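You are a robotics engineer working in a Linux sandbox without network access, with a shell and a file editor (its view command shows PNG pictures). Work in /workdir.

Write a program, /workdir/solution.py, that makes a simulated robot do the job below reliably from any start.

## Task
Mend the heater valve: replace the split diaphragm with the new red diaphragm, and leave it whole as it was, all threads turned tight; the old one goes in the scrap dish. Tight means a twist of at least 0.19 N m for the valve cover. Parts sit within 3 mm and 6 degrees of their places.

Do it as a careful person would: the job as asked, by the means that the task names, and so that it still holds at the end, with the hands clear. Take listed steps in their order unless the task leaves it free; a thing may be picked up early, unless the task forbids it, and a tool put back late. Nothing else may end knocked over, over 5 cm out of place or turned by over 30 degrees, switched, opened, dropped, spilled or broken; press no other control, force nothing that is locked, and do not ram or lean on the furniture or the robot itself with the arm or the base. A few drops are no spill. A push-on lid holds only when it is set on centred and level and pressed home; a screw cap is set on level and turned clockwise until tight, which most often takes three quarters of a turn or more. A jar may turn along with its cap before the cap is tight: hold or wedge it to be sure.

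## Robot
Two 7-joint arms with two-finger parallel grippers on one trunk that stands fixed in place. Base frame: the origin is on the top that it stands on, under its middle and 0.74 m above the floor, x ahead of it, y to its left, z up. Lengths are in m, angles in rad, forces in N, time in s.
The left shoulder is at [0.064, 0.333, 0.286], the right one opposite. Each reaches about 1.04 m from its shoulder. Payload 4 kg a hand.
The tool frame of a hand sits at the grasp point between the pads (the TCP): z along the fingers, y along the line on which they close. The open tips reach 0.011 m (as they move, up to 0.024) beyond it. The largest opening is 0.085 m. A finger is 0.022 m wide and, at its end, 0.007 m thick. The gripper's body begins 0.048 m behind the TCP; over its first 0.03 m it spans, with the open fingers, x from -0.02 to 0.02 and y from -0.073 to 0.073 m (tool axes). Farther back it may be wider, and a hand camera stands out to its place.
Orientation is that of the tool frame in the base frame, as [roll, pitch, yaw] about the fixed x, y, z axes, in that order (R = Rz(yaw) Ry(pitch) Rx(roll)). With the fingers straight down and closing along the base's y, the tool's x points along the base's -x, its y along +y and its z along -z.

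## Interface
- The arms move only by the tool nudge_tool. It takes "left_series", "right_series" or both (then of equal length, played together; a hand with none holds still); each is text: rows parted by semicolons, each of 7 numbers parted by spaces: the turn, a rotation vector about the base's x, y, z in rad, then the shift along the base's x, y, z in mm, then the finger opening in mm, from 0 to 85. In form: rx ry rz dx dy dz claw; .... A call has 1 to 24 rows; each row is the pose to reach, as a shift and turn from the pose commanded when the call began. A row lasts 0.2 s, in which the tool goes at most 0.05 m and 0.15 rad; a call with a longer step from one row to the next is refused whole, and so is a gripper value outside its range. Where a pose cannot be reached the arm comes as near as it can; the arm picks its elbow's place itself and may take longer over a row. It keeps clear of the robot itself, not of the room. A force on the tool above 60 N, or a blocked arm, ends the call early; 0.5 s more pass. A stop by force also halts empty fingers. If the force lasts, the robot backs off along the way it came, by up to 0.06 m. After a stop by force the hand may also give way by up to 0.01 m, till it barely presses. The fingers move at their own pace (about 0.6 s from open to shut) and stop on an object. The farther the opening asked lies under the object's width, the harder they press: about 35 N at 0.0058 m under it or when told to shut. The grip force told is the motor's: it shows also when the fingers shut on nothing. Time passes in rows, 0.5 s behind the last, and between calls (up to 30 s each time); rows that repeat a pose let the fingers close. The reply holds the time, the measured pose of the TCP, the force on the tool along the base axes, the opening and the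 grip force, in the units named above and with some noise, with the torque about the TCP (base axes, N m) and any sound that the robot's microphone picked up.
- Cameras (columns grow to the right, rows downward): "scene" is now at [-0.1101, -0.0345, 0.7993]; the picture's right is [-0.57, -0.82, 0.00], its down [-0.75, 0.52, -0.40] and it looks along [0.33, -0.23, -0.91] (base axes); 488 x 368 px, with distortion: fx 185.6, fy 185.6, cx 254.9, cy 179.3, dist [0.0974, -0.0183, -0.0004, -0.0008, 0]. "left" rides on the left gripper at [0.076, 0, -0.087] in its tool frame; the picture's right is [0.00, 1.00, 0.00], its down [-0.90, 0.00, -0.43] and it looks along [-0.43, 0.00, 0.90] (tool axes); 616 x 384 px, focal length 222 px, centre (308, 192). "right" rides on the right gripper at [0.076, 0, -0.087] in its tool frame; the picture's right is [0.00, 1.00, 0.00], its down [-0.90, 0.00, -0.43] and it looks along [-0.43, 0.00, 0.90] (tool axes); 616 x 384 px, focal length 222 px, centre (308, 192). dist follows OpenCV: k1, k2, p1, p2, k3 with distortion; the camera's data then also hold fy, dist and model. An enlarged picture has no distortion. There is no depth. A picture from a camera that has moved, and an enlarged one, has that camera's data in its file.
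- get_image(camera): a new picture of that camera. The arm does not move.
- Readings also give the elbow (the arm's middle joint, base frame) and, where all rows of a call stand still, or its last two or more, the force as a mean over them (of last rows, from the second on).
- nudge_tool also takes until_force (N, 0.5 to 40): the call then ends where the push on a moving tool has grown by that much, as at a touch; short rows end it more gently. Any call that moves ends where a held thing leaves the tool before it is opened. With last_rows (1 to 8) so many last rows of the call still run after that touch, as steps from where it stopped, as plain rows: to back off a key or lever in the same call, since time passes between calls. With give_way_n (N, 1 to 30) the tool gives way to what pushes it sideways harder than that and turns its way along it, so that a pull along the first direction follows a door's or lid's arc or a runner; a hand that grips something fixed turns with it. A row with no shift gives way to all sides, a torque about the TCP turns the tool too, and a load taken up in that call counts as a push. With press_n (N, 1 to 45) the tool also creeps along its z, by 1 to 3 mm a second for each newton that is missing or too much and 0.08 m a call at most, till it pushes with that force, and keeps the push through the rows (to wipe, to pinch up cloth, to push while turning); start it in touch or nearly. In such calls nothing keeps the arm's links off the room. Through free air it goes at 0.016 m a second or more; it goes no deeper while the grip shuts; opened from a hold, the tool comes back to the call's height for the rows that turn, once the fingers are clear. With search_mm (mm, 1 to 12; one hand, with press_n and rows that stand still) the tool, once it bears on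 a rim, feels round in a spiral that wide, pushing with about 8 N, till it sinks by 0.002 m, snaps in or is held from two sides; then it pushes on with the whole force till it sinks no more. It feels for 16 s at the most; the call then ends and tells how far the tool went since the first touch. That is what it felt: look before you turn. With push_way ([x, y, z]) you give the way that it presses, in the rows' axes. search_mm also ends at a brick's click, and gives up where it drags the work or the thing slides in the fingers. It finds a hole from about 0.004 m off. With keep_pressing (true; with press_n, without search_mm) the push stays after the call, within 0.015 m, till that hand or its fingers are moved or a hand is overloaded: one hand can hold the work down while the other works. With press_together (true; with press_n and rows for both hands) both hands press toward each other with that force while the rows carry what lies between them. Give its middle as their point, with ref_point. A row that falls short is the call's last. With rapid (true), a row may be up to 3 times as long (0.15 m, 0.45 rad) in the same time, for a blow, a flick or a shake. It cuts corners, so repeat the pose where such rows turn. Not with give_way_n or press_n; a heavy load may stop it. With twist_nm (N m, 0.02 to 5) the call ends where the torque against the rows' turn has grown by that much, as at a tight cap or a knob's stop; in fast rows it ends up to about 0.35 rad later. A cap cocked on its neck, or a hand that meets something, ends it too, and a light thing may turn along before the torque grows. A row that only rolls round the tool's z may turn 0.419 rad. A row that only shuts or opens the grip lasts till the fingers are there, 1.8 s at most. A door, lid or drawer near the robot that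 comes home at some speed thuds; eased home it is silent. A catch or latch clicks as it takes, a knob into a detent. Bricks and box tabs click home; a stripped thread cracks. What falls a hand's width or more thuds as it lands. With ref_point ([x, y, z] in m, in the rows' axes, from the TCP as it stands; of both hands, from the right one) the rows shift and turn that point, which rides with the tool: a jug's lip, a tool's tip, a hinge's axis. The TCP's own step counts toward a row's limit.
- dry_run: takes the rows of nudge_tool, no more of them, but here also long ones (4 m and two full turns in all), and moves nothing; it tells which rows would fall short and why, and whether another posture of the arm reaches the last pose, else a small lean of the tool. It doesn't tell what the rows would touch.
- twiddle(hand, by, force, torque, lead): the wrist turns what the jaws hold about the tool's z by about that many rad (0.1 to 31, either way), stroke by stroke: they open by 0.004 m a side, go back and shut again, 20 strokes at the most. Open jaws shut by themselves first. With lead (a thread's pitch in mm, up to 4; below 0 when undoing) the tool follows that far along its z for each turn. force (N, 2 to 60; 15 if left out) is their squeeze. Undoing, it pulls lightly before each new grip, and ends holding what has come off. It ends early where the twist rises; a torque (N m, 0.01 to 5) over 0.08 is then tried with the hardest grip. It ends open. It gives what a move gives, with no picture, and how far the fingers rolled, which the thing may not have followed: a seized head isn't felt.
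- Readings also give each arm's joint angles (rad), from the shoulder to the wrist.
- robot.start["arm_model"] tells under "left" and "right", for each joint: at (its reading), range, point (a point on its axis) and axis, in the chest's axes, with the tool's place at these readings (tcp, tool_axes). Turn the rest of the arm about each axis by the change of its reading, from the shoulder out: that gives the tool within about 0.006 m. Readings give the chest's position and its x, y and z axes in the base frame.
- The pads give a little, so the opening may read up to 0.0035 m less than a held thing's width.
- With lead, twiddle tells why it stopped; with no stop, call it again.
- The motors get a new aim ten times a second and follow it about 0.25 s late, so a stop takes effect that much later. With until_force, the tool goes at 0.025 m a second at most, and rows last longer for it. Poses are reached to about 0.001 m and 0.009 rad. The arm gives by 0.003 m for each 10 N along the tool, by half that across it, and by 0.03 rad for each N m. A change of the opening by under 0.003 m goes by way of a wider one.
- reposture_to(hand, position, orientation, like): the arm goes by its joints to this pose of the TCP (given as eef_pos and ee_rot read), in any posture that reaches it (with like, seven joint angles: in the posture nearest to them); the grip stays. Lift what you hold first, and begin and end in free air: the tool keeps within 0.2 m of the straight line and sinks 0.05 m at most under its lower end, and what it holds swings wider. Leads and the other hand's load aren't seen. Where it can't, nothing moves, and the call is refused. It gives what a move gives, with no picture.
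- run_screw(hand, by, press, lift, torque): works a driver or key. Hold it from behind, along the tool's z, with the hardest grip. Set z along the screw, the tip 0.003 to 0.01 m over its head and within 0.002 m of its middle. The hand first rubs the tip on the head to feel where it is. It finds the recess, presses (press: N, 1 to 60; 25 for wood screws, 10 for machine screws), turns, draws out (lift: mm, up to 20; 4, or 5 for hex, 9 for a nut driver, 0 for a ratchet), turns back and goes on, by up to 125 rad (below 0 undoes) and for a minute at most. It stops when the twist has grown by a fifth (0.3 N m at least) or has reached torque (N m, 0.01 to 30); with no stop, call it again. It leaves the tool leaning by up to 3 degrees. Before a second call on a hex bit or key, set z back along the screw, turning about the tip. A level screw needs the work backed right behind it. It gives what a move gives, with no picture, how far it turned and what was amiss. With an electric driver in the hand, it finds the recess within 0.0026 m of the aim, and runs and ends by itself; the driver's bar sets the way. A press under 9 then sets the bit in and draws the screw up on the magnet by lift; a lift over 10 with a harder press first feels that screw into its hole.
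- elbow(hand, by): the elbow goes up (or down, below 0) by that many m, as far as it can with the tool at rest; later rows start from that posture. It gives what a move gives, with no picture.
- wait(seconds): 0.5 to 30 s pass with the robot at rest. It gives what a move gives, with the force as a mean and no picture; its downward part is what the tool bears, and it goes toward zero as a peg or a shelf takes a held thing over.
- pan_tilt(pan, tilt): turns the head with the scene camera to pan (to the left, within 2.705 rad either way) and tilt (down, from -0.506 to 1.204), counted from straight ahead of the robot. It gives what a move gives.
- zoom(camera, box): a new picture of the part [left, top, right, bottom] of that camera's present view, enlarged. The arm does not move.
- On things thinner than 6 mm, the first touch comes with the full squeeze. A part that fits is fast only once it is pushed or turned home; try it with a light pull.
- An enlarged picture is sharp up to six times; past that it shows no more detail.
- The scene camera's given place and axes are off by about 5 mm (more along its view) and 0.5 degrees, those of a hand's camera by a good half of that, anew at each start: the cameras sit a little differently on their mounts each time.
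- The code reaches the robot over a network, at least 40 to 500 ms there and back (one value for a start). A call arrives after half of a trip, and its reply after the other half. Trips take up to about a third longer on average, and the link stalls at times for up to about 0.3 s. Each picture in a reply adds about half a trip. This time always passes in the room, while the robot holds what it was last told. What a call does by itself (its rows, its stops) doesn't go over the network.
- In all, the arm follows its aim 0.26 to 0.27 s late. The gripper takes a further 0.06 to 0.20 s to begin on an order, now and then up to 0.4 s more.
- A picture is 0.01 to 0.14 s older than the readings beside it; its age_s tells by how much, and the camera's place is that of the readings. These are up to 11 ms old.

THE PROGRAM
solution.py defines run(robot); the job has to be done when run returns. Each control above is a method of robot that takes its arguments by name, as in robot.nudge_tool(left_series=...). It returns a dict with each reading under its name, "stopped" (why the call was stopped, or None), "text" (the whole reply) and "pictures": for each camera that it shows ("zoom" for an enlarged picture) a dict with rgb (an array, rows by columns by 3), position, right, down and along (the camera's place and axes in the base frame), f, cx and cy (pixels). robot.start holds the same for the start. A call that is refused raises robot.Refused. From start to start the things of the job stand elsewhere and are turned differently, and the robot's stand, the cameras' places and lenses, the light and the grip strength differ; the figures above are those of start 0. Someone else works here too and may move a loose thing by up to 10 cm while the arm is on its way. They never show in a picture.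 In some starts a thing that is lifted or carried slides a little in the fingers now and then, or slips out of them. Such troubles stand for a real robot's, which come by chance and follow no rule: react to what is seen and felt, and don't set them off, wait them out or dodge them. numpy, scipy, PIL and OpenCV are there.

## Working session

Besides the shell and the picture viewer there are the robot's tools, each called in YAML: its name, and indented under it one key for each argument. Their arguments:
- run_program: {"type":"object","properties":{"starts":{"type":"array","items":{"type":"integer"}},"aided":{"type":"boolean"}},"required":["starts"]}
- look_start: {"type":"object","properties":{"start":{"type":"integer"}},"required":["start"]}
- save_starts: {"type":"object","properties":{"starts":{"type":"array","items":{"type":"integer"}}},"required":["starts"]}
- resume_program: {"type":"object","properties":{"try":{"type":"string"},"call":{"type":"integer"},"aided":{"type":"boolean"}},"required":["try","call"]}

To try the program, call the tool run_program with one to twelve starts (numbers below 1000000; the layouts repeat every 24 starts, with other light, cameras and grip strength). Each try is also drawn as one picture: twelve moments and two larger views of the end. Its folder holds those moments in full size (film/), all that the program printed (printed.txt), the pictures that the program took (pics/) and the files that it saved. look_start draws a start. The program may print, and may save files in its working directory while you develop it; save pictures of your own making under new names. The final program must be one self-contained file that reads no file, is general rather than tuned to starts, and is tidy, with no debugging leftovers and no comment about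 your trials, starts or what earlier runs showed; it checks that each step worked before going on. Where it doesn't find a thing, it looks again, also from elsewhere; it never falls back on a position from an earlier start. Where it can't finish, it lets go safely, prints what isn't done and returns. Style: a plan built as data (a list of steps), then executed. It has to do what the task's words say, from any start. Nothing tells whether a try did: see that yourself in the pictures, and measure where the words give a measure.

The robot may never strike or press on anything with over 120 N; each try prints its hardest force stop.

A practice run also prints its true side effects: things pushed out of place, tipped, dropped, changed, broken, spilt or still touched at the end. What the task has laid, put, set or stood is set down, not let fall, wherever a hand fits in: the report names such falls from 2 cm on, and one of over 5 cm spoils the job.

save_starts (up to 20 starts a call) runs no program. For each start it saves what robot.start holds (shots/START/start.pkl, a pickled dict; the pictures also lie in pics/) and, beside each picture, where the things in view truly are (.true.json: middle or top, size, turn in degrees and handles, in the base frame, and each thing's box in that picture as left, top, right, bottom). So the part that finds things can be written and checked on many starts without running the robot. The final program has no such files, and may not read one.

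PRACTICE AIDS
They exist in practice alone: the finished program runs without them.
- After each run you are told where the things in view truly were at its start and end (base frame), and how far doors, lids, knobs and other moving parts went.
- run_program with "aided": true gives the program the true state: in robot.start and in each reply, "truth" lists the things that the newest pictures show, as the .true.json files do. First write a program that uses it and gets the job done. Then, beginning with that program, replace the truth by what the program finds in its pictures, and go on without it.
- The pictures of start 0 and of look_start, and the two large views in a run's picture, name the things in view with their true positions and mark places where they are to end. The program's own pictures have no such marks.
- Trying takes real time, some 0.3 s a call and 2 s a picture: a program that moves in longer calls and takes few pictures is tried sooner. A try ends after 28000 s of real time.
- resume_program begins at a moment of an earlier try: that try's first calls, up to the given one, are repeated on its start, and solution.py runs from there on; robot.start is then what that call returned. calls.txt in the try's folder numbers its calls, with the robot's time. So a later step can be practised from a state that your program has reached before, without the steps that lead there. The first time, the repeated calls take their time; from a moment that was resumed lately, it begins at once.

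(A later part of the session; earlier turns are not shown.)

```bash
cd /workdir; sed -n 1,400p src/50_job.py
```

```text
# ---------------------------------------------------------------- the work

YAWS = np.linspace(0, TURN, 48, endpoint=False)
SPINS = (np.zeros((len(YAWS), 3)), turn_by(YAWS[:, None] * UP))
LEANS = (0.0, 0.17, -0.17, 0.35, -0.35, 0.52)
FLAT = TURN / 8
FALLEN = 0.7
ARM_GIVE = 0.00015
# The cover is tight from 0.19 N m on; the aim leaves room for the noise of the readings.
TIGHT_AIM = 0.28


def grip_width(part):
    return 2 * part.posts[-1][0]


def clear_opening(part):
    return grip_width(part) + 0.022


def hover_height(part):
    """How far the hand rises from its grip to be well clear of the part."""
    return height_of(part) - part.bite + 0.03


def rest_height(part):
    """The height at which the part's foot comes to rest when it is set into the valve."""
    return part.seat + (THREAD_LENGTH if part is COVER else 0)


def hold_on(part, lean):
    """The hand's pose in the part's frame when it grips the part with this lean."""
    axes, low_side = hand_axes(0.0, lean), np.copysign(0.011, lean)
    corner = np.array([low_side * (1 - abs(lean) / 0.8), 0, part.bite])
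    return corner - axes @ [low_side, 0, tip_reach(grip_width(part))], axes


def around(pose, hold):
    """The hand's poses with this hold on a part at this pose, one for each yaw."""
    return compose(pose, compose(SPINS, hold))


def level_at(point):
    return np.array(point, float), np.eye(3)


def apart(a, b):
    """The distance between points as seen from above."""
    return length((a - b)[..., :2])


def hull(part, pose, margin):
    """Points round the part, for a picture to take in."""
    (_, radius, near, far, _), (top_radius, _, top) = part.edges[0], part.posts[-1]
    rings = [(radius + margin, np.nanmin([near, far])), (radius + margin, far), (top_radius, top + margin)]
    return pose[0] + np.vstack([r * ROUND[::8] + z * UP for r, z in rings]) @ pose[1].T


class Repair:
    """What is known of the things on the table, and the steps of the job."""

    def __init__(self, robot):
        self.room = Room()
        self.arms = [Arm(robot, hand, self.room) for hand in ("left", "right")]
        self.arm = None
        self.poses = {}
        self.last_seen = {}
        self.fitted = [OLD, PIN, COVER]
        self.tries = 0
        self.surface = np.full(GRID.shape[:2], np.nan)

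    # -- keeping track

    @property
    def valve(self):
        """What the valve looks like now."""
        looks = ((COVER, SHUT), (OLD, WORN), (NEW, MENDED))
        return next((look for part, look in looks if part in self.fitted), EMPTY)

    @property
    def centre(self):
        return self.poses["valve"][0] * [1, 1, 0]

    @property
    def valve_top(self):
        return max([RIM_HEIGHT] + [part.seat + height_of(part) for part in self.fitted])

    def seat_of(self, part):
        return level_at(self.centre + part.seat * UP)

    def note(self, thing, pose, sure=True):
        """Takes note of where a thing is, or seems to be, and renews the obstacles."""
        self.poses[thing.name] = pose
        if sure:
            self.last_seen[thing.name] = pose[0]
        things = self.room.things
        things["valve"] = [(*self.centre[:2], PLATE_RADIUS, 0, PLATE_HEIGHT), (*self.centre[:2], 0.04, 0, self.valve_top)]
        for part in (COVER, PIN, OLD, NEW, DISH):
            things.pop(part.name, None)
            if part in self.fitted:
                self.poses[part.name], self.last_seen[part.name] = self.seat_of(part), self.centre
            elif part.name in self.poses and part is not self.arm.held:
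                x, y, z = self.poses[part.name][0]
                things[part.name] = [(x, y, part.posts[0][0], 0, z + height_of(part))]

    def count_in(self, part):
        """Takes note that the part now sits in the valve, and so tells where that is."""
        if part not in self.fitted:
            self.fitted.append(part)
            place = self.poses[part.name][0] * [1, 1, 0]
            self.note(self.valve, level_at(place + (rest_height(part) - part.seat) * UP))

    def beside(self, part):
        """The names of the part and of what it lies in, which the fingers may come close to."""
        place = self.poses[part.name][0]
        return [part.name] + [name for name in ("valve", DISH.name) if apart(self.poses[name][0], place) < 0.06]

    def look(self):
        view = self.arm.look()
        self.chart(view)
        return view

    def chart(self, view):
        """Renews the map of the bare, level places."""
        bare = np.full(self.surface.shape, np.nan)
        for shade, height in SURFACES.items():
            values, seen = view.shade_at(shade, GRID + height * UP)
            bare[values > 0.5] = height
        self.surface = np.where(seen > 0, bare, self.surface)

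    # -- finding things

    def haunt(self, thing):
        """Where a thing is to be expected: a middle, and a reach round it."""
        return (self.last_seen[thing.name], 0.14) if thing.name in self.last_seen else (self.centre, 0.33)

    def candidates(self, thing, views, least):
        """The places where these views seem to show a thing, the likeliest first."""
        if thing is DISH:
            found = spot_dish(views)
        else:
            found = spot_part(views, thing, [0.0] if thing.seat is None else [0.004, thing.seat], least)
        if self.poses:
            middle, reach = self.haunt(thing)
            found = [(score - 2 * max(apart(place, middle) - reach, 0), place) for score, place in found]
        others = set(self.room.things) - set(LOOKALIKES.get(thing.name, ()))
        return [place for score, place in sorted(found, key=lambda peak: -peak[0]) if score > least
                and (apart(place, self.centre) < 0.03 if place[2] > 0.02 else self.room.distance(place, others) > 0.008)]

    def spot(self, thing, views):
        """The likeliest pose of a thing in these views; None if they don't show it."""
        return next(map(level_at, self.candidates(thing, views, 0.4)), None)

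    def lookout(self, places, weights):
        """An easy, new pose high over the table whose camera sees most of the places, and which it sees."""
        arm = self.arm
        _, bearing = arm.bearing(weights @ places / weights.sum())
        radius, swing, height, roll = (grid.ravel() for grid in np.meshgrid(
            (0.24, 0.31, 0.38), (-0.6, -0.3, 0, 0.3, 0.6), (0.26, 0.35), (-2.2, -1.5, -0.7, 0, 0.7, 1.5, 2.2)))
        points, axes = arm.over(radius, bearing + swing, height), hand_axes(bearing + swing + roll, 0.0)
        seen = arm.sight(points, axes, places) & (length(places - points[:, None]) < 0.52)
        change = np.abs(roll - arm.roll)
        cost = arm.strain(points, axes) - seen @ weights / weights.sum() + 0.03 * np.abs(swing)
        best = np.argmin(cost + 0.01 * change + 0.2 * (change < 0.5))
        return (points[best], axes[best]), seen[best]

    def search(self, thing):
        """Looks for a thing from here and then from other places, till it is seen."""
        middle, reach = self.haunt(thing)
        places = GRID[::8, ::8].reshape(-1, 3)
        places = places[(apart(places, middle) < reach) & (self.room.distance(places, self.room.things) > 0.03)]
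        weights = np.ones(len(places))
        for _ in range(7):
            pose = self.spot(thing, [self.look()])
            if pose is not None:
                return self.note(thing, pose, sure=thing is DISH)
            goal, seen = self.lookout(places, weights)
            self.arm.travel(goal)
            weights[seen] *= 0.15
        raise Trouble(f"the {thing.name} is not to be seen")

    def viewpoint(self, goal, targets, rise):
        """A pose near the goal and at least by rise over it, from which the targets are in plain view."""
        arm = self.arm
        up, side, across = (grid.ravel() for grid in np.meshgrid(
            (0, 0.02, 0.05, 0.09, 0.14), (-0.11, -0.08, -0.06, -0.04, -0.02, 0, 0.025, 0.05), (-0.09, -0.05, 0, 0.05, 0.09)))
        yaw = yaw_and_lean(goal[1])[0]
        offsets = np.outer(up + rise, UP) + np.outer(side, heading(yaw)) + np.outer(across, heading(yaw + TURN / 4))
        points, axes = goal[0] + offsets, np.broadcast_to(goal[1], (len(offsets), 3, 3))
        cost = arm.strain(points, axes) - 2 * arm.sight(points, axes, targets).mean(1) + 3 * length(offsets)
        return points[np.argmin(cost)], goal[1]

    def measure(self, part, slack):
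        """Fits a part in a close picture of where it should be; gives its pose, or None, and the picture."""
        expected = self.poses[part.name]
        view = self.arm.zoom(hull(part, expected, 0.015))
        pose, quality = fit(part, [view], expected, slack)
        if quality < 0.7:
            guess = self.spot(part, [view])
            if guess is not None:
                pose, quality = max((pose, quality), fit(part, [view], guess, slack), key=lambda result: result[1])
        if part is SHUT:
            pose = pose[0], turn_by(flats_of(view, pose[0] + height_of(SHUT) * UP) * UP)
        return (pose if quality > 0.45 else None), view

    def approach(self, part, plan, slack, rise):
        """Goes to look at a part from near the pose that plan gives for working on it, till the part
        is found where it was expected; gives that pose."""
        for _ in range(5):
            expected = self.poses[part.name]
            self.arm.travel(self.viewpoint(plan(), hull(part, expected, 0.004), rise))
            pose, view = self.measure(part, slack)
            if pose is None:
                self.search(part)
                continue
            if tilt_of(pose[1][:, 2]) > 0.05:
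                pose = self.second_view(part, pose, view)
            self.note(part, pose)
            if length(pose[0] - expected[0]) < 0.012:
                return plan()
        raise Trouble(f"the {part.name} could not be measured")

    def second_view(self, part, pose, view):
        """Settles the tilt of a part with a picture from another side."""
        points, axes = around(level_at(pose[0] + 0.1 * UP), hold_on(part, 0.0))
        change = np.abs(wrap(YAWS - yaw_and_lean(self.arm.aim[1])[0]))
        best = np.argmin(self.arm.strain(points, axes) + np.abs(change - 1.6))
        self.arm.travel(self.viewpoint((points[best], axes[best]), hull(part, pose, 0.004), 0))
        views = [view, self.arm.zoom(hull(part, pose, 0.015))]
        fits = [fit(part, views, start, TUMBLING) for start in (pose, level_at(pose[0]))]
        better, quality = max(fits, key=lambda result: result[1])
        return better if quality > 0.45 else pose

    def view_dish(self, part, hold, rise):
        """Goes to look at the whole dish, till it is found where it was expected; gives its place."""
        for _ in range(4):
            expected = self.poses[DISH.name][0]
            self.arm.travel(self.viewpoint(self.at_dish(part, hold)[0], expected + 0.085 * ROUND[::6], rise))
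            self.search(DISH)
            if apart(self.poses[DISH.name][0], expected) < 0.025:
                return self.poses[DISH.name][0]
        raise Trouble("the dish could not be measured")

    def lies_in_dish(self, part):
        """Looks whether the part lies in the dish, if it may."""
        if self.arm.held or apart(self.poses[part.name][0], self.poses[DISH.name][0]) > DISH_SIDE:
            return False
        dish = self.view_dish(part, hold_on(part, 0.0), 0.08)
        pose, _ = self.measure(part, TUMBLING)
        return pose is not None and apart(pose[0], dish) < 0.025

    def circle(self, place, distance):
        """Takes the camera to three sides of a place in turn, looking down at it aslant from this distance."""
        arm = self.arm
        roll, lean = (grid.ravel() for grid in np.meshgrid(np.linspace(-2.5, 2.5, 21), np.linspace(-0.2, 0.5, 8)))
        axes = hand_axes(arm.bearing(place)[1] + roll, lean)
        points = place - axes @ (arm.camera[0] + distance * np.array([-0.3, 0, 0.95]))
        cost = 2 * arm.strain(points, axes, opening=WIDE_OPEN) - 0.5 * lean
        chosen = [np.argmin(cost + 0.1 * np.abs(np.abs(roll) - 2))]
        for _ in range(2):
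            cost = cost + np.maximum(1 - np.abs(wrap(roll - roll[chosen[-1]])) / 2, 0) ** 2
            chosen.append(np.argmin(cost))
        for index in sorted(chosen, key=lambda k: -roll[k] * np.copysign(1, arm.roll)):
            arm.travel((points[index], axes[index]), WIDE_OPEN)
            yield

    def survey(self, part):
        """Looks for a part that may have fallen, from afar and then from near; tells if it was found."""
        views = [self.look() for _ in self.circle(self.haunt(part)[0] * [1, 1, 0], 0.32)]
        fits = [fit_solid(part, views, place) for place in self.candidates(part, views, 0.12)[:5]]
        pose, score = max(fits, key=lambda result: result[1], default=(None, 0))
        if score < 0.3:
            return False
        middle = pose[0] + height_of(part) / 3 * pose[1][:, 2]
        views = [self.arm.zoom(middle + 0.06 * np.vstack([np.eye(3), -np.eye(3)])) for _ in self.circle(middle, 0.21)]
        pose, score = fit_solid(part, views, middle - height_of(part) / 3 * UP)
        found = score > (0.7 if apart(pose[0], self.centre) < PLATE_RADIUS else 0.45)
        if found:
            self.note(part, pose)
        return found

    # -- choosing how to hold

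    def costs(self, pose, hold, skip, opening):
        """The hand's poses round a part, and how hard each is to take and to rise from."""
        points, axes = around(pose, hold)
        strain = self.arm.strain(np.stack([points, points + 0.04 * UP, points + 0.08 * UP]), axes, skip, opening)
        return points, axes, strain.max(0)

    def easiest(self, part, pose, hold, skip):
        """The best of the hand's poses with this hold on the part, and its cost."""
        points, axes, cost = self.costs(pose, hold, skip, clear_opening(part))
        roll = self.arm.roll_at(points, axes)
        cost = cost + 0.02 * np.abs(roll - self.arm.roll) + 0.015 * np.abs(roll)
        best = np.argmin(cost)
        return (points[best], axes[best]), cost[best]

    def stroke(self, hold, way):
        """The best stroke with this hold on two flats of the cover: the hand's first pose, its cost, and the angle."""
        cover = raised(self.poses["valve"], COVER.seat)
        points, axes, strain = self.costs(cover, hold, ["valve"], clear_opening(COVER))
        roll, steps = self.arm.roll_at(points, axes), round(FLAT / YAWS[1])
        choices = []
        for flats in (1, 2, 3, 4):
            worst = np.max([np.roll(strain + 0.01 * np.abs(roll), -way * k) for k in range(flats * steps + 1)], 0)
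            best = steps * np.argmin(worst[::steps])
            choices.append(((points[best], axes[best]), worst[best] + 0.6 / flats, way * flats * FLAT))
        return min(choices, key=lambda choice: choice[1])

    def at_valve(self, part, hold):
        """The best pose of the hand that holds the part in its seat, and its cost."""
        return self.easiest(part, self.seat_of(part), hold, ["valve", part.name])

    def at_dish(self, part, hold):
        return self.easiest(part, self.poses[DISH.name], hold, [DISH.name, part.name])

    def choose_grip(self, part, onward):
        """The hand's pose on the part, with a lean that also suits the place that it goes on to."""
        choices = []
        for lean in LEANS:
            hold = hold_on(part, lean)
            pose, cost = self.easiest(part, self.poses[part.name], hold, self.beside(part))
            choices.append((cost + 0.4 * abs(lean) + (onward(part, hold)[1] if onward else 0), pose))
        return min(choices, key=lambda choice: choice[0])[1]

    # -- taking

    def grip(self, part, width):
        self.arm.fingers(SHUT_TIGHT)
        if abs(self.arm.width - width) > 0.003:
            raise Trouble(f"the fingers did not get the {part.name}")

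    def close_on(self, part, goal):
        """Sinks round the part with open fingers, sees that it is still there, and grips it.
        Gives the hand's pose for the grip as the part lies now."""
        arm, mark = self.arm, self.valve if part in self.fitted else part
        arm.travel(raised(goal, hover_height(part)), clear_opening(part))
        if arm.move(goal, step=0.005, until_force=8):
            raise Trouble(f"the fingers met something on the way to the {part.name}")
        expected = self.poses[mark.name]
        pose, quality = fit(mark, [arm.zoom(hull(mark, expected, 0.012))], expected, SLIDING)
        if quality < 0.4:
            raise Trouble(f"the {part.name} is not between the fingers")
        self.note(mark, pose)
        goal = goal[0] + pose[0] - expected[0], goal[1]
        arm.move(goal)
        self.grip(part, grip_width(part))
        return goal

    def take_up(self, part, in_hand):
        """Lifts the gripped part clear, gently at first."""
        arm, start, in_valve = self.arm, self.arm.aim, "valve" in self.beside(part)
        if arm.move(raised(start, 0.012), step=0.002, until_force=9) or arm.force[2] < -5:
            arm.move(start, step=0.003)
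            if part is COVER and in_valve:
                self.count_in(COVER)
            raise Trouble(f"the {part.name} does not come away")
        arm.held, arm.in_hand, arm.held_width = part, in_hand, arm.width
        self.tries = 0
        if part in self.fitted:
            self.fitted.remove(part)
        self.note(self.valve, level_at(self.centre))
        self.lift_clear(in_valve)

    def lift_clear(self, of_valve):
        arm = self.arm
        height = self.valve_top + arm.sag + 0.006 if of_valve else arm.carry_height
        arm.move(raised(arm.aim, max(height - arm.foot[2], 0)), step=0.012)

    def stand_up(self, part):
        """Grips a fallen part across its rim, swings it as near upright as the hand can, and sets it down.
        It is not set down on edge, as it would roll away."""
        arm, (foot, axes) = self.arm, self.poses[part.name]
        (radius, _, top), tilt = part.posts[0], tilt_of(axes[:, 2])
        opening, pad = min(2 * radius + 0.02, WIDE_OPEN), (tip_reach(2 * radius) - 0.008) * UP
        leans, choices = np.arange(-1.25, 0.8, 0.1), []
        releases = [(0.8 * radius * UP - hand @ pad, hand) for hand in hand_axes(0.0, leans)]
        place = level_at(self.free_place(part, hold_on(part, 0.0)))
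        onward = np.array([self.costs(place, hold, [part.name], opening)[2].min() for hold in releases])
        towards = np.arctan2(axes[1, 2], axes[0, 2])
        for way, yaw in product((1, -1), YAWS[::3] if tilt > np.pi - 0.15 else [towards]):
            hands = hand_axes(yaw + (way < 0) * np.pi, leans)
            points = foot + top / 2 * axes[:, 2] - hands @ pad
            strain = arm.strain(np.stack([points, points + 0.04 * UP, points + 0.08 * UP]), hands, [part.name], opening)
            left = tilt + way * (leans - leans[:, None])
            cost = strain.max(0)[:, None] + onward + np.abs(left - 0.2) + 2 * (np.abs(left - 1.65) < 0.35)
            first, last = np.unravel_index(np.argmin(cost), cost.shape)
            choices.append((cost[first, last], (points[first], hands[first]), releases[last]))
        _, goal, release = min(choices, key=lambda choice: choice[0])
        arm.travel(raised(goal, 0.07), opening)
        if arm.move(goal, step=0.004, until_force=5):
            raise Trouble(f"the fingers met something on the way to the fallen {part.name}")
        self.grip(part, 2 * radius)
        self.take_up(part, invert(release))
        self.put_down_by_touch()

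    def find_again(self, part):
        """Looks whether the part has fallen over, and stands it up if so."""
        for _ in range(5):
```

```bash
cd /workdir; sed -n 401,900p src/50_job.py; cat dev/hooks.py; cat build.sh
```

```text
            if not self.survey(part) or tilt_of(self.poses[part.name][1][:, 2]) < FALLEN:
                return
            self.stand_up(part)
        raise Trouble(f"the {part.name} does not stay upright")

    def pick_up(self, part, onward=None):
        """Takes the part from wherever it is, with a grip that suits the place that it goes on to.
        Every other try begins with a look at whether the part has fallen over."""
        if self.arm.held:
            return
        if part is COVER and part in self.fitted:
            return self.unscrew_cover()
        self.tries += 1
        if self.tries > 1 and part in self.fitted:
            self.fitted.remove(part)
        if self.tries % 2 == 0:
            self.find_again(part)
        mark, slack = (self.valve, SLIDING) if part in self.fitted else (part, TUMBLING)
        goal = self.approach(mark, lambda: self.choose_grip(part, onward), slack, hover_height(part))
        self.take_up(part, compose(invert(self.close_on(part, goal)), self.poses[part.name]))

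    def check_hold(self):
        """Sees how the part lies in the fingers.  If that can't be made out, the part is put down."""
        arm, part = self.arm, self.arm.held
        pose = compose(arm.pose, arm.in_hand)
        view = arm.zoom(np.vstack([hull(part, pose, 0.015), hull(part, raised(pose, -arm.sag), 0.008)]))
        best, quality = None, 0.45
        for swing, sunk in product((0.0, 0.25, -0.25), np.append(np.arange(0, arm.sag, 0.006), -0.006)):
            within = compose((np.zeros(3), turn_by([0, swing, 0])), compose(invert(arm.pose), raised(pose, -sunk)))
            found = fit(part, [view], arm.pose, SLIPPING, within)
            if found[1] > quality:
                best, quality = found
            if quality > 0.7:
                break
        if best is None:
            self.put_down_by_touch()
            raise Trouble(f"the {part.name} sat askew in the fingers")
        arm.in_hand = compose(invert(arm.pose), best)

    # -- putting

    def upright_over(self, point):
        """The hand's pose, near its present one, that holds the part upright with its foot at the point."""
        axes = tipped_to((self.arm.aim[1] @ self.arm.in_hand[1])[:, 2]).T @ self.arm.aim[1]
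        return point - axes @ self.arm.in_hand[0], axes

    def lower(self, depth, step, force=3):
        """Sinks till the held part touches, but no deeper than this; gives the height of its foot at the touch."""
        arm = self.arm
        if not arm.move(raised(arm.aim, depth - arm.foot[2]), step=step, until_force=force):
            raise Trouble(f"there is nothing under the {arm.held.name}")
        return arm.foot[2]

    def let_go(self):
        arm, part = self.arm, self.arm.held
        pose, arm.held = level_at(arm.foot), None
        self.note(part, pose)
        arm.fingers(arm.width + 0.022)
        arm.move(raised(arm.aim, hover_height(part)), step=0.01)

    def over_floor(self, part, floor, hold, skip):
        """The hand's pose in which it carries the part in, with this hold, over a place; and its cost."""
        goal, cost = self.easiest(part, level_at(floor), hold, skip)
        return raised(goal, (self.arm.carry_height if self.arm.held else 0.04) + (0.012 if skip else -floor[2])), cost

    def carry_to(self, floor, skip):
        self.arm.travel(self.over_floor(self.arm.held, floor, invert(self.arm.in_hand), skip)[0])

    def set_down(self, floor, skip):
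        """Sets the held part down with its foot at this point."""
        arm, part = self.arm, self.arm.held
        self.carry_to(floor, skip)
        self.check_hold()
        if arm.move(raised(self.upright_over(floor), 0.008), step=0.004, until_force=4) \
                or self.lower(floor[2] - 0.012, 0.001) > floor[2] + 0.004:
            raise Trouble(f"the {part.name} met something before the place where it was to stand")
        self.let_go()

    def put_down_by_touch(self):
        part = self.arm.held
        place = self.free_place(part, invert(self.arm.in_hand))
        self.carry_to(place, ())
        self.lower(-0.045, 0.002)
        self.let_go()
        self.note(part, level_at(place))

    def free_place(self, part, hold):
        """A bare, level place near the valve, clear of all things, that the hand can get at with this hold."""
        self.look()
        bare = sum(ndimage.distance_transform_edt(self.surface == height) for height in SURFACES.values()) * CELL
        places = (GRID + np.nan_to_num(self.surface)[..., None] * UP)[::5, ::5]
        spare, gap = (room - part.posts[0][0] for room in (bare[::5, ::5], self.room.distance(places)))
        costs = length(places - self.centre) + 4 * np.maximum(0.03 - spare, 0) + 3 * np.maximum(0.06 - gap, 0)
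        roomy = (spare > 0.012) & (gap > 0.03)
        choices = []
        for near, place in sorted(zip(costs[roomy], places[roomy]), key=lambda choice: choice[0])[:120]:
            goal, cost = self.over_floor(part, place, hold, ())
            choices.append((near + cost, place, goal))
        while choices:
            _, place, goal = min(choices, key=lambda choice: choice[0])
            if self.arm.way_to(goal, self.arm.width) is not None:
                return place
            choices = [choice for choice in choices if apart(choice[1], place) > 0.08]
        raise Trouble(f"no free place for the {part.name} is seen")

    def insert(self, part):
        """Lowers the held part into its place in the valve, feeling round if it catches."""
        arm = self.arm
        home = rest_height(part)
        rise = self.valve_top + arm.sag + 0.006 - part.seat
        goal = self.approach(self.valve, lambda: self.at_valve(part, invert(arm.in_hand))[0], SLIDING, rise)
        arm.travel(raised(goal, rise))
        self.check_hold()
        goal = self.upright_over(self.centre + (self.valve_top + 0.004) * UP)
        if arm.move(goal, step=0.004, until_force=4):
            raise Trouble(f"the {part.name} met the valve too early")
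        arm.settle(goal[0])
        if all(self.lower(home - 0.008, 0.002 if part is COVER else 0.001, force) > home + 0.0008 for force in (3, 5)):
            arm.rest(press_n=6, search_mm=3, push_way=[0, 0, -1])
        if not -0.003 < arm.foot[2] - home < 0.0017:
            raise Trouble(f"the {part.name} does not go in")

    # -- turning the cover

    def screwed(self, pose, angle, press=0.0):
        """The hand's pose on the cover when that is turned by this angle, pressing down by about this force."""
        spin = turn_by(angle * UP)
        point, axes = self.centre + spin @ (pose[0] - self.centre), spin @ pose[1]
        return point + angle / TURN * THREAD_PITCH * UP - press * ARM_GIVE * (UP + axes[:, 2] * axes[2, 2]), axes

    def turn(self, start, angle, pace, press=0.0, **options):
        """Turns the gripped cover from this pose of the hand; tells if it was stopped."""
        angles = np.linspace(0, angle, int(np.ceil(abs(angle) / pace)) + 1)
        return self.arm.play([self.screwed(start, share, press) for share in angles], **options)

    def regrip(self, start, angle):
        """Lets go of the cover after a stroke, turns the hand back and grips again; gives the hand's pose."""
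        start = raised(start, angle / TURN * THREAD_PITCH)
        self.arm.fingers(clear_opening(COVER))
        angles = np.linspace(angle, 0, int(np.ceil(abs(angle) / ROW_TURN)) + 1)
        if self.arm.play([self.screwed(start, share) for share in angles]):
            raise Trouble("the hand met something as it turned back")
        self.grip(COVER, grip_width(COVER))
        return start

    def grip_cover(self, way):
        """Grips the cover on the valve for strokes this way round; gives the hand's pose and their angle."""
        def plan():
            strokes = [(self.stroke(hold_on(COVER, lean), way), lean) for lean in LEANS]
            return min(strokes, key=lambda choice: choice[0][1] + 0.4 * abs(choice[1]))[0]

        self.approach(SHUT, lambda: plan()[0], FREE, hover_height(COVER))
        goal, _, angle = plan()
        return self.close_on(COVER, goal), angle

    def tighten(self):
        """Turns the gripped cover on in small steps, pressing the valve to the table, till it is tight."""
        arm, start, twists = self.arm, self.arm.pose, [0.0]
        while np.mean(twists[-2:]) < TIGHT_AIM:
            if len(twists) > 14:
                raise Trouble("the cover does not get tight")
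            arm.play([self.screwed(start, -0.025 * len(twists), 8)] * 4)
            twists.append(abs(arm.twist_about(self.centre)))
        arm.fingers(clear_opening(COVER))
        arm.move(raised(arm.aim, hover_height(COVER)), step=0.01)

    # -- the steps

    def look_over_table(self):
        """Draws both hands back, finds the leaflet and the valve, and chooses the hand that works."""
        views = [arm.first_view for arm in self.arms]
        for arm in self.arms:
            arm.rise_to(PARK_HEIGHT)
        for arm in self.arms:
            for roll in np.copysign(1.5, arm.roll) * np.array([1, 0, -1]):
                arm.travel(arm.parked(roll))
                views.append(arm.look())
        self.room.leaflet = find_leaflet(views)
        for view in views:
            view.screens.update(self.room.screens())
            self.chart(view)
        valve = self.spot(SHUT, views)
        if valve is None:
            raise Trouble("the valve is not to be seen")
        self.arm, idle = sorted(self.arms, key=lambda arm: arm.bearing(valve[0])[0])
        self.note(SHUT, valve)
        for thing in (NEW, DISH):
            pose = self.spot(thing, views)
            if pose is not None:
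                self.note(thing, pose)
        self.make_way(idle)
        for thing in (NEW, DISH):
            if thing.name not in self.poses:
                self.search(thing)
                self.make_way(idle)

    def make_way(self, idle):
        """Swings the idle hand outward no farther than the work needs."""
        bearings = idle.bearing(idle.aim[0])[1] + np.sign(idle.shoulder[1]) * np.linspace(0, 1, 11)
        points = idle.over(PARK_RADIUS, bearings, PARK_HEIGHT)
        places = np.array([pose[0] for pose in self.poses.values()])
        best = np.argmax(np.minimum(apart(points[:, None], places).min(1), 0.21))
        self.room.things.pop("idle hand", None)
        if best:
            idle.travel((points[best], turn_by((bearings[best] - bearings[0]) * UP) @ idle.aim[1]))
        camera = compose(idle.pose, idle.camera)[0]
        self.room.things["idle hand"] = [(*idle.pose[0][:2], 0.08, PARK_HEIGHT - 0.015, 0.8),
                                         (*camera[:2], 0.035, camera[2] - 0.03, camera[2] + 0.1)]

    def check_camera(self):
        """Finds how the hand's camera sits, from pictures of the valve from several sides."""
        arm, views = self.arm, []
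        side = np.copysign(1, arm.roll)
        for roll, rise in ((1.6, 0.2), (1.6, 0.055), (0.0, 0.055), (-1.6, 0.055), (-0.8, 0.16)):
            yaw = arm.bearing(self.centre)[1] + side * roll
            grips = [compose((self.seat_of(COVER)[0], turn_by((yaw + more) * UP)), hold_on(COVER, lean))
                     for more in (0, -0.3, 0.3) for lean in (0.0, 0.2, 0.4)]
            grip = min(grips, key=lambda pose: arm.strain(*raised(pose, rise)))
            arm.travel(self.viewpoint(grip, hull(SHUT, self.poses["valve"], 0.01), rise))
            pose, view = self.measure(SHUT, FREE)
            if pose is None:
                self.search(SHUT)
                raise Trouble("the valve was not where it had been seen")
            self.note(SHUT, level_at(pose[0] * [1, 1, 0]))
            views.append(view)
        mount, pose, error = calibrate(views, self.poses["valve"])
        if error > 0.0004:
            raise Trouble("the pictures of the valve do not agree")
        arm.mount[:] = mount
        self.note(SHUT, pose)

    def unscrew_cover(self):
        """Loosens the cover with the valve pressed to the table, and turns it till it lifts off."""
        arm = self.arm
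        start, angle = self.grip_cover(1)
        in_hand = compose(invert(start), raised(self.poses["valve"], COVER.seat))
        for stroke in range(round(4 * TURN / angle)):
            if stroke:
                start = self.regrip(start, angle)
            if self.turn(start, angle, ROW_TURN) if stroke else self.turn(start, angle, ROW_TURN / 2, press=8):
                raise Trouble("the hand was stopped while it turned the cover")
            risen = compose(self.screwed(start, angle), in_hand)[0][2] - COVER.seat
            if stroke and risen > THREAD_LENGTH - 0.0008:
                if not arm.move(raised(arm.aim, 0.006), step=0.0005, until_force=5) and arm.force[2] > -5:
                    return self.take_up(COVER, in_hand)
        raise Trouble("the cover does not come off")

    def put_aside(self, part):
        self.pick_up(part)
        self.set_down(self.free_place(part, invert(self.arm.in_hand)), ())
        if self.measure(part, TUMBLING)[0] is None:
            raise Trouble(f"the {part.name} is not seen where it was set down")

    def scrap(self, part):
        arm = self.arm
        if self.lies_in_dish(part):
            return
        self.pick_up(part, self.at_dish)
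        dish = self.view_dish(part, invert(arm.in_hand), arm.carry_height + 0.016)
        self.set_down(dish + DISH_FLOOR * UP, [DISH.name])
        if not self.lies_in_dish(part):
            raise Trouble(f"the {part.name} is not in the dish")

    def fit_in(self, part):
        if part in self.fitted:
            return
        self.pick_up(part, self.at_valve)
        self.insert(part)
        self.let_go()
        pose, _ = self.measure(part, TUMBLING)
        if pose is None or apart(pose[0], self.centre) > 0.015 or abs(pose[0][2] - rest_height(part)) > 0.007 \
                or tilt_of(pose[1][:, 2]) > 0.085:
            raise Trouble(f"the {part.name} does not sit right")
        self.note(part, pose)
        self.count_in(part)

    def screw_on_cover(self):
        arm = self.arm
        self.fit_in(COVER)
        start, angle = self.grip_cover(-1)
        for stroke in range(round(-4 * TURN / angle)):
            if stroke:
                start = self.regrip(start, angle)
            if self.turn(start, angle, ROW_TURN / 2, press=4, twist_nm=0.12):
                break
        self.tighten()
        self.approach(SHUT, lambda: raised(arm.aim, -hover_height(COVER)), FREE, hover_height(COVER))
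        if self.poses["valve"][0][2] > 0.0015:
            self.unscrew_cover()
            raise Trouble("the cover got tight before it was down")

    def withdraw(self):
        self.arm.travel(raised(self.arm.aim, max(0.25 - self.arm.aim[0][2], 0)))

    # -- after trouble

    def recover(self):
        """Forgets what has slipped out, and gets the hand clear of the work."""
        arm = self.arm
        if arm is None:
            return
        if arm.lost:
            self.note(arm.lost, level_at(arm.foot * [1, 1, 0]))
            arm.lost = None
        if arm.held:
            self.lift_clear(apart(arm.foot, self.centre) < PLATE_RADIUS + 0.04)
        else:
            arm.fingers(max(arm.width, clear_opening(COVER)))
            arm.rise_to(0.17, step=0.01)
            arm.unwind()

    def give_up(self):
        """Sets down what the hand still holds, on a free place or else right here, and takes the hand clear."""
        arm = self.arm
        if arm is None:
            return
        if arm.held:
            with suppress(Trouble):
                self.put_down_by_touch()
        if arm.held:
            self.lower(-0.045, 0.002)
            self.let_go()
        self.withdraw()


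PLAN = [
    ("look over the table", Repair.look_over_table),
    ("check the hand's camera", Repair.check_camera),
    ("unscrew the cover", Repair.pick_up, COVER),
    ("put the cover aside", Repair.put_aside, COVER),
    ("put the push pin aside", Repair.put_aside, PIN),
    ("lay the split diaphragm in the scrap dish", Repair.scrap, OLD),
    ("fit the red diaphragm", Repair.fit_in, NEW),
    ("fit the push pin", Repair.fit_in, PIN),
    ("set the cover on", Repair.fit_in, COVER),
    ("screw the cover tight", Repair.screw_on_cover),
    ("see that the split diaphragm is still in the dish", Repair.scrap, OLD),
    ("take the hand clear", Repair.withdraw),
]
ATTEMPTS = 8


def carry_out(robot, repair, title, step, *arguments):
    """Tries a step, and after trouble again; tells whether it was done."""
    for attempt in range(ATTEMPTS):
        try:
            if attempt:
                repair.recover()
            step(repair, *arguments)
            return True
        except (Trouble, robot.Refused) as trouble:
            print(f"{title}: {trouble}")
    return False


def run(robot):
    repair = Repair(robot)
    for index, entry in enumerate(PLAN):
        if not carry_out(robot, repair, *entry):
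            carry_out(robot, repair, "get clear", Repair.recover)
            carry_out(robot, repair, "let go safely", Repair.give_up)
            print("Not done: " + "; ".join(title for title, *_ in PLAN[index:]))
            return
    print("The valve is mended.")

# ======== development log (not part of the final program)
import json as _json, time as _time, traceback as _tb
np.set_printoptions(precision=4, suppress=True, linewidth=250)
_LOG = open('log.txt', 'w'); _T = {}; _N = [0]; _J = []; _TAG = ['']
def log(*a): print(*a, file=_LOG, flush=True)
def _mm(v): return np.round(np.asarray(v) * 1000, 1).tolist()
_TN = {'valve': 'heater valve'}
def _truth(part):
    t = _T.get(_TN.get(part.name, part.name))
    if not t: return ''
    c = np.array(t['centre']); c[2] -= t['size'][2] / 2 if t['tilt'] < 3 else height_of(part) / 2
    return c, t['tilt']
class _Spy:
    def __init__(s, r): s.r = r; s.start = r.start; s.Refused = r.Refused; s.see(r.start)
    def see(s, r):
        for t in r.get('truth') or []: _T[t['name']] = t
    def __getattr__(s, n):
        def call(**k):
            _N[0] += 1; r = getattr(s.r, n)(**k); s.see(r)
            h = k.get('camera') or k.get('hand') or ('left' if 'left_series' in k else 'right')
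            if n in ('zoom', 'get_image'):
                a = _J[0].arms[h != 'left']
                log(f'  {_N[0]} {n} {h}')
                open('views.jsonl', 'a').write(_json.dumps(dict(n=_N[0], tag=_TAG[0], valve=_J[0].poses['valve'][0].tolist() if 'valve' in _J[0].poses else None, in_hand=a.held and [x.tolist() for x in a.in_hand], tool=[x.tolist() for x in a.pose], hand=h, width=a.width, held=a.held and a.held.name, mount=a.mount.tolist(), truth=list(_T.values()), fitted=[p.name for p in _J[0].fitted])) + '\n')
            elif h + '_eef_pos' in r:
                R = Rotation.from_euler('xyz', r[h + '_ee_rot']).as_matrix(); y, l = yaw_and_lean(R)
                o = {x: v for x, v in k.items() if 'series' not in x}; rows = k.get(h + '_series', '').count(';') + 1
                log(f"  {_N[0]} {n[:5]} {h[0]} x{rows} {o or ''} t{r['time']} p{_mm(r[h+'_eef_pos'])} y{np.degrees(y):.0f} l{np.degrees(l):.1f} F{r[h+'_wrist_force']} M{r[h+'_moment']} {'foot'+str(_mm(compose((np.array(r[h+'_eef_pos']),R),_J[0].arm.in_hand)[0])) if _J and _J[0].arm and _J[0].arm.held else ''} w{r[h+'_grip_width']} g{r[h+'_gripper_force']} q{np.round(r[h+'_joint angles'],1).tolist()}",
                    ('STOP ' + r['stopped'][:150]) if r['stopped'] else '', *['HEARD ' + x for x in r['text'].split('\n') if 'sound' in x.lower() or 'heard' in x.lower()])
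            return r
        return call
_fit = fit
def fit(part, views, frame, slack, within=None, **k):
    pose, q = _fit(part, views, frame, slack, within, **k); t = _truth(part)
    log(f'    fit {part.name} {"hand" if within else ""} q{q:.2f} at{_mm(pose[0])} tilt{np.degrees(tilt_of(pose[1][:,2])):.1f}', f'err{_mm(pose[0]-t[0])} T{t[1]}' if t else '',
        f'inhand{_mm(compose(invert(frame),pose)[0])} a{np.degrees(yaw_and_lean(pose[1].T@frame[1])[1]):.1f}' if within else '')
    return pose, q
_fs = fit_solid
def fit_solid(part, views, places):
    t0 = _time.process_time(); pose, q = _fs(part, views, places); t = _T.get(part.name, {})
    log(f'    solid {part.name} s{q:.2f} at{_mm(pose[0])} axis{pose[1][:,2].round(2)} tilt{np.degrees(tilt_of(pose[1][:,2])):.0f} mid{_mm(pose[0]+height_of(part)/2*pose[1][:,2])} T{t.get("centre")} {t.get("tilt")} {_time.process_time()-t0:.0f}s')
    return pose, q
_cal = calibrate
def calibrate(views, valve):
    r = _cal(views, valve); log('    calibrate', _mm(r[0]), _mm(r[1][0]), _mm(r[2])); return r
def _wrap(name):
    f = getattr(Repair, name)
    def g(self, *a, **k):
        t0 = _time.process_time(); r = f(self, *a, **k)
        log(f'    {name}', getattr(a[0], 'name', a[0]) if a and not isinstance(a[0], np.ndarray) else '', '->', _mm(r[0]) if isinstance(r, tuple) else r, f'{_time.process_time()-t0:.1f}s'); return r
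    setattr(Repair, name, g)
for _n in ('spot', 'free_place', 'lower'): _wrap(_n)
_tw = Arm.twist_about
def _t(self, p): r = _tw(self, p); log('    twist', round(r, 3)); return r
Arm.twist_about = _t
_init = Repair.__init__
def _i(self, robot): _J.append(self); _init(self, robot)
Repair.__init__ = _i
def _step(title, f):
    def g(self, *a):
        log('==', title)
        try: f(self, *a)
        except Exception as e: log('!!', repr(e), [x.name for x in _tb.extract_tb(e.__traceback__)][1:]); raise
    return g
PLAN = [(e[0], _step(e[0], e[1]), *e[2:]) for e in PLAN]
_run = run
def run(robot):
    _run(_Spy(robot)); log('cpu', _time.process_time(), 'calls', _N[0])
#!/bin/bash
# build.sh [dev]
cd /workdir; cat src/[0-9]*.py > solution.py; [ "$1" = dev ] && cat dev/hooks.py >> solution.py
python -c "import ast;ast.parse(open('solution.py').read())"; wc -l solution.py
```

```bash
cd /workdir; ls; ls dev; cat dev/lg.sh dev/sum.sh dev/tr.sh; ls runs* 2>/dev/null | tail -30
```

```text
build.sh
dev
mont.py
pics
runs
shots
show_starts.py
solution.py
src
start0
cols.py
data.py
drop.py
e1.py
e2.py
e3.py
e4.py
e5.py
e6.py
e7.py
e8.py
e9.py
ed.py
exp1.py
face.py
fake.py
hooks.py
lg.sh
lib0.py
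maps.py
moved.py
ov.py
qr.py
sum.sh
t_b.py
t_c2.py
t_cal.py
t_circ.py
t_d.py
t_false.py
t_find.py
t_fl.py
t_geo.py
t_h.py
t_pin.py
t_s.py
t_s2.py
t_tour.py
t_x.py
tr.sh
vis.py
#!/bin/bash
# lg.sh run from to : compact log
sed -n "${2:-1},${3:-\$}p" /workdir/runs/$1/log.txt | sed -E "s/ q\[.*\]//; s/; the commanded pose is now the measured one//; s/stopped in row/row/; s/ \((left|right) hand\)//; s/, /,/g; s/'//g; s/nudge //" | cut -c1-${W:-210}
#!/bin/bash
# sum.sh runprefix : troubles with the next fit, twists, cpu
for d in /workdir/runs/$1*; do echo "--- $(basename $d) $(tail -1 $d/log.txt | cut -c1-60)"; grep -A14 '^!!' $d/log.txt | grep -E '^!!|fit ' | awk '/^!!/{print; n=0; next} n++<2{print}' | sed -E "s/, /,/g; s/'//g" | cut -c1-150 | head -${2:-12}; echo "twist: $(grep '  twist' $d/log.txt | awk '{printf "%s ",$2}')"; done
#!/bin/bash
# tr.sh run pattern before after : log around troubles
for n in $(grep -n "^!!.*$2" /workdir/runs/$1/log.txt | cut -d: -f1 | head -${5:-3}); do echo "--- $1"; /workdir/dev/lg.sh $1 $((n-$3)) $((n+$4)); done
019_start50
019_start55
019_start58
020_start50
020_start55
020_start58
021_start50
021_start52
021_start55
021_start58
022_start50
022_start52
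022_start55
022_start58
023_start49
023_start52
023_start53
023_start55
024_start60
024_start61
024_start62
024_start63
024_start64
024_start65
024_start66
024_start67
024_start68
024_start69
024_start70
024_start71
```

```bash
cd /workdir; dev/sum.sh 024 20; grep -n '^==\|^!!' runs/024_start65/log.txt
```

```text
--- 024_start60 cpu 33.024102572 calls 268
!! Trouble(the cover does not get tight) [screw_on_cover,tighten]
    fit valve  q0.78 at[326.1,203.4,0.1] tilt0.0 err[0.1,0.4,0.1] T0 
    fit valve  q0.59 at[325.7,202.8,0.1] tilt0.0 err[-0.3,-0.2,0.1] T0 
twist: 0.17 0.209 0.219 0.24 0.149 0.239 0.3 0.24 0.24 0.2 0.14 0.13 0.069 -0.01 0.3 0.32 
--- 024_start61 cpu 35.049768135 calls 284
!! Trouble(the split diaphragm slipped out of the fingers) [scrap,set_down,carry_to,travel,play]
    fit split diaphragm  q0.96 at[135.8,77.1,0.3] tilt1.8 err[-0.2,0.1,0.3] T0 
    fit split diaphragm  q0.91 at[136.1,76.0,0.2] tilt1.0 err[0.1,-1.0,0.2] T0 
twist: 0.151 0.16 0.193 0.199 0.248 0.229 0.25 0.279 0.269 0.318 
--- 024_start62 cpu 32.334105203 calls 267
!! Trouble(the cover does not get tight) [screw_on_cover,tighten]
    fit valve  q1.00 at[345.1,-280.0,0.2] tilt0.0 err[-1.9,2.0,0.2] T0 
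    fit valve  q0.97 at[345.5,-279.6,0.2] tilt0.0 err[-1.5,2.4,0.2] T0 
twist: 0.156 0.176 0.255 0.229 0.199 0.188 0.168 0.2 0.105 0.112 0.071 0.008 0.016 -0.045 0.26 0.32 
--- 024_start63 cpu 38.37059328 calls 401
!! Trouble(the cover does not get tight) [screw_on_cover,tighten]
    fit valve  q0.91 at[352.3,-227.8,0.6] tilt0.0 err[0.3,1.2,0.6] T0 
    fit valve  q0.97 at[352.1,-227.2,0.6] tilt0.0 err[0.1,1.8,0.6] T0 
!! Trouble(the cover does not get tight) [screw_on_cover,tighten]
    fit valve  q0.96 at[352.1,-228.0,-0.1] tilt0.0 err[0.1,1.0,-0.1] T0 
    fit valve  q0.97 at[352.4,-227.9,-0.1] tilt0.0 err[0.4,1.1,-0.1] T0 
!! Trouble(the cover does not get tight) [screw_on_cover,tighten]
    fit valve  q0.96 at[352.4,-228.1,0.1] tilt0.0 err[0.4,0.9,0.1] T0 
    fit valve  q0.97 at[352.5,-227.9,0.1] tilt0.0 err[0.5,1.1,0.1] T0 
!! Trouble(the cover does not get tight) [screw_on_cover,tighten]
    fit valve  q0.96 at[352.4,-227.9,0.1] tilt0.0 err[0.4,1.1,0.1] T0 
    fit valve  q0.97 at[352.3,-227.6,0.1] tilt0.0 err[0.3,1.4,0.1] T0 
!! Trouble(the cover does not get tight) [screw_on_cover,tighten]
    fit valve  q0.91 at[352.5,-227.9,0.2] tilt0.0 err[0.5,1.1,0.2] T0 
    fit valve  q1.00 at[352.3,-227.6,0.2] tilt0.0 err[0.3,1.4,0.2] T0 
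!! Trouble(the cover does not get tight) [screw_on_cover,tighten]
    fit valve  q0.96 at[352.3,-228.0,0.1] tilt0.0 err[0.3,1.0,0.1] T0 
    fit valve  q0.97 at[352.3,-227.8,0.1] tilt0.0 err[0.3,1.2,0.1] T0 
!! Trouble(the cover does not get tight) [screw_on_cover,tighten]
    fit valve  q1.00 at[352.1,-227.8,0.1] tilt0.0 err[1.1,1.2,0.1] T0 
twist: 0.19 0.149 0.119 0.059 0.09 0.049 0.019 0.02 -0.031 -0.059 -0.011 -0.06 -0.061 -0.141 0.16 0.169 0.13 0.138 0.109 0.079 0.1 0.039 0.03 -0.011 -0.02 -0.04 -0.101 -0.111 0.169 0.151 0.142 0.121 0.05 0.061 0.05 -0.02 0.01 -0.02 -0.009 -0.05 -0.08 -0.11 0.139 0.101 0.09 0.04 0.06 0.06 0.04 -0.01 -0.019 -0.071 -0.021 -0.101 -0.11 -0.13 0.14 0.159 0.169 0.102 0.14 0.14 0.061 0.101 0.081 0.012 0.0 -0.06 -0.04 -0.04 0.15 0.11 0.13 0.078 0.06 0.02 0.0 0.03 -0.032 -0.02 -0.051 -0.111 -0.121 -0.12 0.173 0.192 0.122 0.103 0.06 0.112 0.061 0.032 0.01 -0.09 -0.03 -0.111 -0.124 -0.133 0.19 0.189 0.171 0.121 0.101 0.129 0.09 0.06 0.01 0.06 -0.01 -0.06 -0.1 -0.07 
--- 024_start64 cpu 32.080892619 calls 250
!! Trouble(the push pin does not go in) [fit_in,insert]
== fit the push pin
    fit valve  q0.55 at[349.4,-250.3,0.0] tilt0.0 err[0.4,-1.3,0.0] T0 
twist: 0.229 0.28 0.279 0.289 
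--- 024_start65 cpu 61.71044772 calls 330
!! Trouble(the push pin sat askew in the fingers) [put_aside,set_down,check_hold]
    fit push pin  q0.00 at[530.0,170.0,8.0] tilt0.0 err[-2.0,1.0,0.0] T0 
!! Trouble(the push pin could not be measured) [put_aside,pick_up,approach]
!! Trouble(the push pin is not to be seen) [put_aside,pick_up,approach,search]
    fit push pin  q0.01 at[462.0,317.6,4.0] tilt0.0 err[-70.0,148.6,-4.0] T0 
!! Trouble(the push pin is not to be seen) [put_aside,pick_up,approach,search]
!! Trouble(the push pin is not to be seen) [put_aside,pick_up,approach,search]
    fit push pin  q0.01 at[462.1,317.2,4.1] tilt0.0 err[-69.9,148.2,-3.9] T0 
!! Trouble(the push pin is not to be seen) [put_aside,pick_up,approach,search]
!! Trouble(the push pin is not to be seen) [put_aside,pick_up,approach,search]
    fit push pin  q0.00 at[462.0,318.0,4.0] tilt0.0 err[-70.0,149.0,-4.0] T0 
!! Trouble(the push pin is not to be seen) [put_aside,pick_up,approach,search]
twist: 
--- 024_start66 cpu 36.521103993 calls 244
twist: 0.222 0.248 0.262 0.251 0.311 
--- 024_start67 cpu 40.909094326 calls 421
!! Trouble(the red diaphragm is not between the fingers) [fit_in,pick_up,close_on]
== fit the red diaphragm
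!! Trouble(the cover does not get tight) [screw_on_cover,tighten]
    fit valve  q0.94 at[244.0,-363.0,0.8] tilt0.0 err[-1.0,0.0,0.8] T0 
    fit valve  q1.00 at[245.0,-362.3,0.8] tilt0.0 err[-0.0,0.7,0.8] T0 
!! Trouble(the cover does not get tight) [screw_on_cover,tighten]
    fit valve  q0.91 at[243.7,-363.2,0.4] tilt0.0 err[-1.3,-0.2,0.4] T0 
    fit valve  q1.00 at[244.0,-362.6,0.4] tilt0.0 err[-1.0,0.4,0.4] T0 
!! Trouble(the cover does not get tight) [screw_on_cover,tighten]
    fit valve  q0.91 at[243.7,-363.2,0.3] tilt0.0 err[-1.3,-1.2,0.3] T0 
    fit valve  q1.00 at[244.0,-362.9,0.3] tilt0.0 err[-1.0,-0.9,0.3] T0 
!! Trouble(the cover does not get tight) [screw_on_cover,tighten]
    fit valve  q0.94 at[243.8,-363.1,0.1] tilt0.0 err[-1.2,-1.1,0.1] T0 
    fit valve  q1.00 at[243.9,-362.7,0.1] tilt0.0 err[-1.1,-0.7,0.1] T0 
!! Trouble(the cover does not get tight) [screw_on_cover,tighten]
    fit valve  q0.91 at[243.9,-363.1,-0.1] tilt0.0 err[-1.1,-1.1,-0.1] T0 
    fit valve  q1.00 at[244.4,-362.9,-0.1] tilt0.0 err[-0.6,-0.9,-0.1] T0 
!! Trouble(the cover does not get tight) [screw_on_cover,tighten]
    fit valve  q0.94 at[244.1,-363.2,0.1] tilt0.0 err[-0.9,-1.2,0.1] T0 
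    fit valve  q1.00 at[244.2,-363.1,0.1] tilt0.0 err[-0.8,-1.1,0.1] T0 
twist: 0.198 0.203 0.202 0.23 0.238 0.192 0.241 0.205 0.211 0.179 0.159 0.099 0.031 0.011 0.221 0.191 0.18 0.168 0.129 0.141 0.094 0.091 0.052 0.07 0.06 -0.04 -0.047 -0.002 0.22 0.177 0.18 0.172 0.149 0.122 0.045 0.085 0.081 0.021 0.033 0.022 0.001 -0.07 0.24 0.208 0.232 0.185 0.163 0.12 0.126 0.104 0.099 0.068 0.035 -0.116 -0.003 0.035 0.178 0.21 0.017 0.157 0.087 0.102 0.104 0.079 0.016 0.028 -0.032 0.051 -0.008 -0.008 0.204 0.229 0.173 0.18 0.172 0.163 0.115 0.129 0.046 0.088 -0.007 0.02 -0.004 -0.031 0.233 0.247 0.191 0.166 0.149 0.129 0.124 0.151 0.07 0.016 0.051 -0.094 -0.009 0.031 0.249 0.227 0.199 0.157 0.172 0.152 0.121 0.128 0.101 0.061 0.018 -0.021 0.058 0.021 
--- 024_start68 cpu 30.548667503 calls 241
twist: 0.151 0.211 0.221 0.222 0.271 0.261 0.27 0.291 
--- 024_start69 cpu 35.440113269 calls 255
twist: 0.209 0.163 0.203 0.233 0.23 0.252 0.203 0.313 0.331 
--- 024_start70 cpu 37.370762516 calls 396
!! Trouble(the valve cover slipped out of the fingers) [pick_up,unscrew_cover,take_up,lift_clear,move,play]
    fit valve cover  q0.70 at[231.5,257.9,48.5] tilt27.0 err[-2.5,-2.1,-1.5] T0 
    fit valve cover  q0.51 at[231.1,258.5,49.0] tilt27.0 err[-2.9,-1.5,-1.0] T0 
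!! Trouble(the valve cover does not come away) [pick_up,take_up]
    fit valve  q0.98 at[234.6,260.5,5.0] tilt0.0 err[0.6,0.5,5.0] T0 
    fit valve  q0.95 at[234.2,259.3,5.0] tilt0.0 err[0.2,-0.7,5.0] T0 
!! Trouble(the cover does not get tight) [screw_on_cover,tighten]
    fit valve  q1.00 at[233.9,260.6,0.4] tilt0.0 err[0.9,0.6,0.4] T0 
    fit valve  q0.94 at[235.7,261.3,0.4] tilt0.0 err[2.7,1.3,0.4] T0 
!! Trouble(the cover does not get tight) [screw_on_cover,tighten]
    fit valve  q0.88 at[233.7,260.7,0.3] tilt0.0 err[0.7,0.7,0.3] T0 
    fit valve  q0.94 at[236.0,261.4,0.3] tilt0.0 err[3.0,1.4,0.3] T0 
!! Trouble(the cover does not get tight) [screw_on_cover,tighten]
    fit valve  q1.00 at[233.5,260.3,0.2] tilt0.0 err[0.5,0.3,0.2] T0 
    fit valve  q0.95 at[233.7,259.9,0.2] tilt0.0 err[0.7,-0.1,0.2] T0 
!! Trouble(the cover does not get tight) [screw_on_cover,tighten]
    fit valve  q1.00 at[233.8,260.5,0.4] tilt0.0 err[0.8,-0.5,0.4] T0 
    fit valve  q0.89 at[234.8,261.0,0.4] tilt0.0 err[1.8,0.0,0.4] T0 
!! Trouble(the cover does not get tight) [screw_on_cover,tighten]
    fit valve  q1.00 at[233.6,260.7,0.4] tilt0.0 err[0.6,-0.3,0.4] T0 
twist: 0.205 0.215 0.22 0.159 0.141 0.102 0.034 0.03 -0.108 -0.019 -0.031 -0.05 -0.089 -0.071 0.228 0.239 0.25 0.273 0.254 0.191 0.252 0.179 0.165 0.158 0.102 0.065 0.052 -0.015 0.279 0.276 0.251 0.168 0.133 0.218 0.139 0.138 0.082 0.126 0.072 0.07 0.012 -0.034 0.202 0.21 0.216 0.171 0.106 0.071 -0.049 -0.028 0.044 -0.05 -0.07 -0.061 -0.002 -0.096 0.251 0.21 0.211 0.222 0.134 0.123 0.101 0.049 0.031 0.034 0.005 -0.05 -0.041 -0.079 0.285 0.312 
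--- 024_start71 cpu 37.033106939 calls 247
twist: 0.12 0.201 0.181 0.211 0.24 0.251 0.271 0.282 0.3 
1:== look over the table
22:== check the hand's camera
52:== unscrew the cover
101:== put the cover aside
115:== put the push pin aside
162:!! Trouble('the push pin sat askew in the fingers') ['put_aside', 'set_down', 'check_hold']
165:== put the push pin aside
235:!! Trouble('the push pin could not be measured') ['put_aside', 'pick_up', 'approach']
238:== put the push pin aside
278:!! Trouble('the push pin is not to be seen') ['put_aside', 'pick_up', 'approach', 'search']
281:== put the push pin aside
314:!! Trouble('the push pin is not to be seen') ['put_aside', 'pick_up', 'approach', 'search']
317:== put the push pin aside
359:!! Trouble('the push pin is not to be seen') ['put_aside', 'pick_up', 'approach', 'search']
362:== put the push pin aside
395:!! Trouble('the push pin is not to be seen') ['put_aside', 'pick_up', 'approach', 'search']
398:== put the push pin aside
442:!! Trouble('the push pin is not to be seen') ['put_aside', 'pick_up', 'approach', 'search']
445:== put the push pin aside
476:!! Trouble('the push pin is not to be seen') ['put_aside', 'pick_up', 'approach', 'search']
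```

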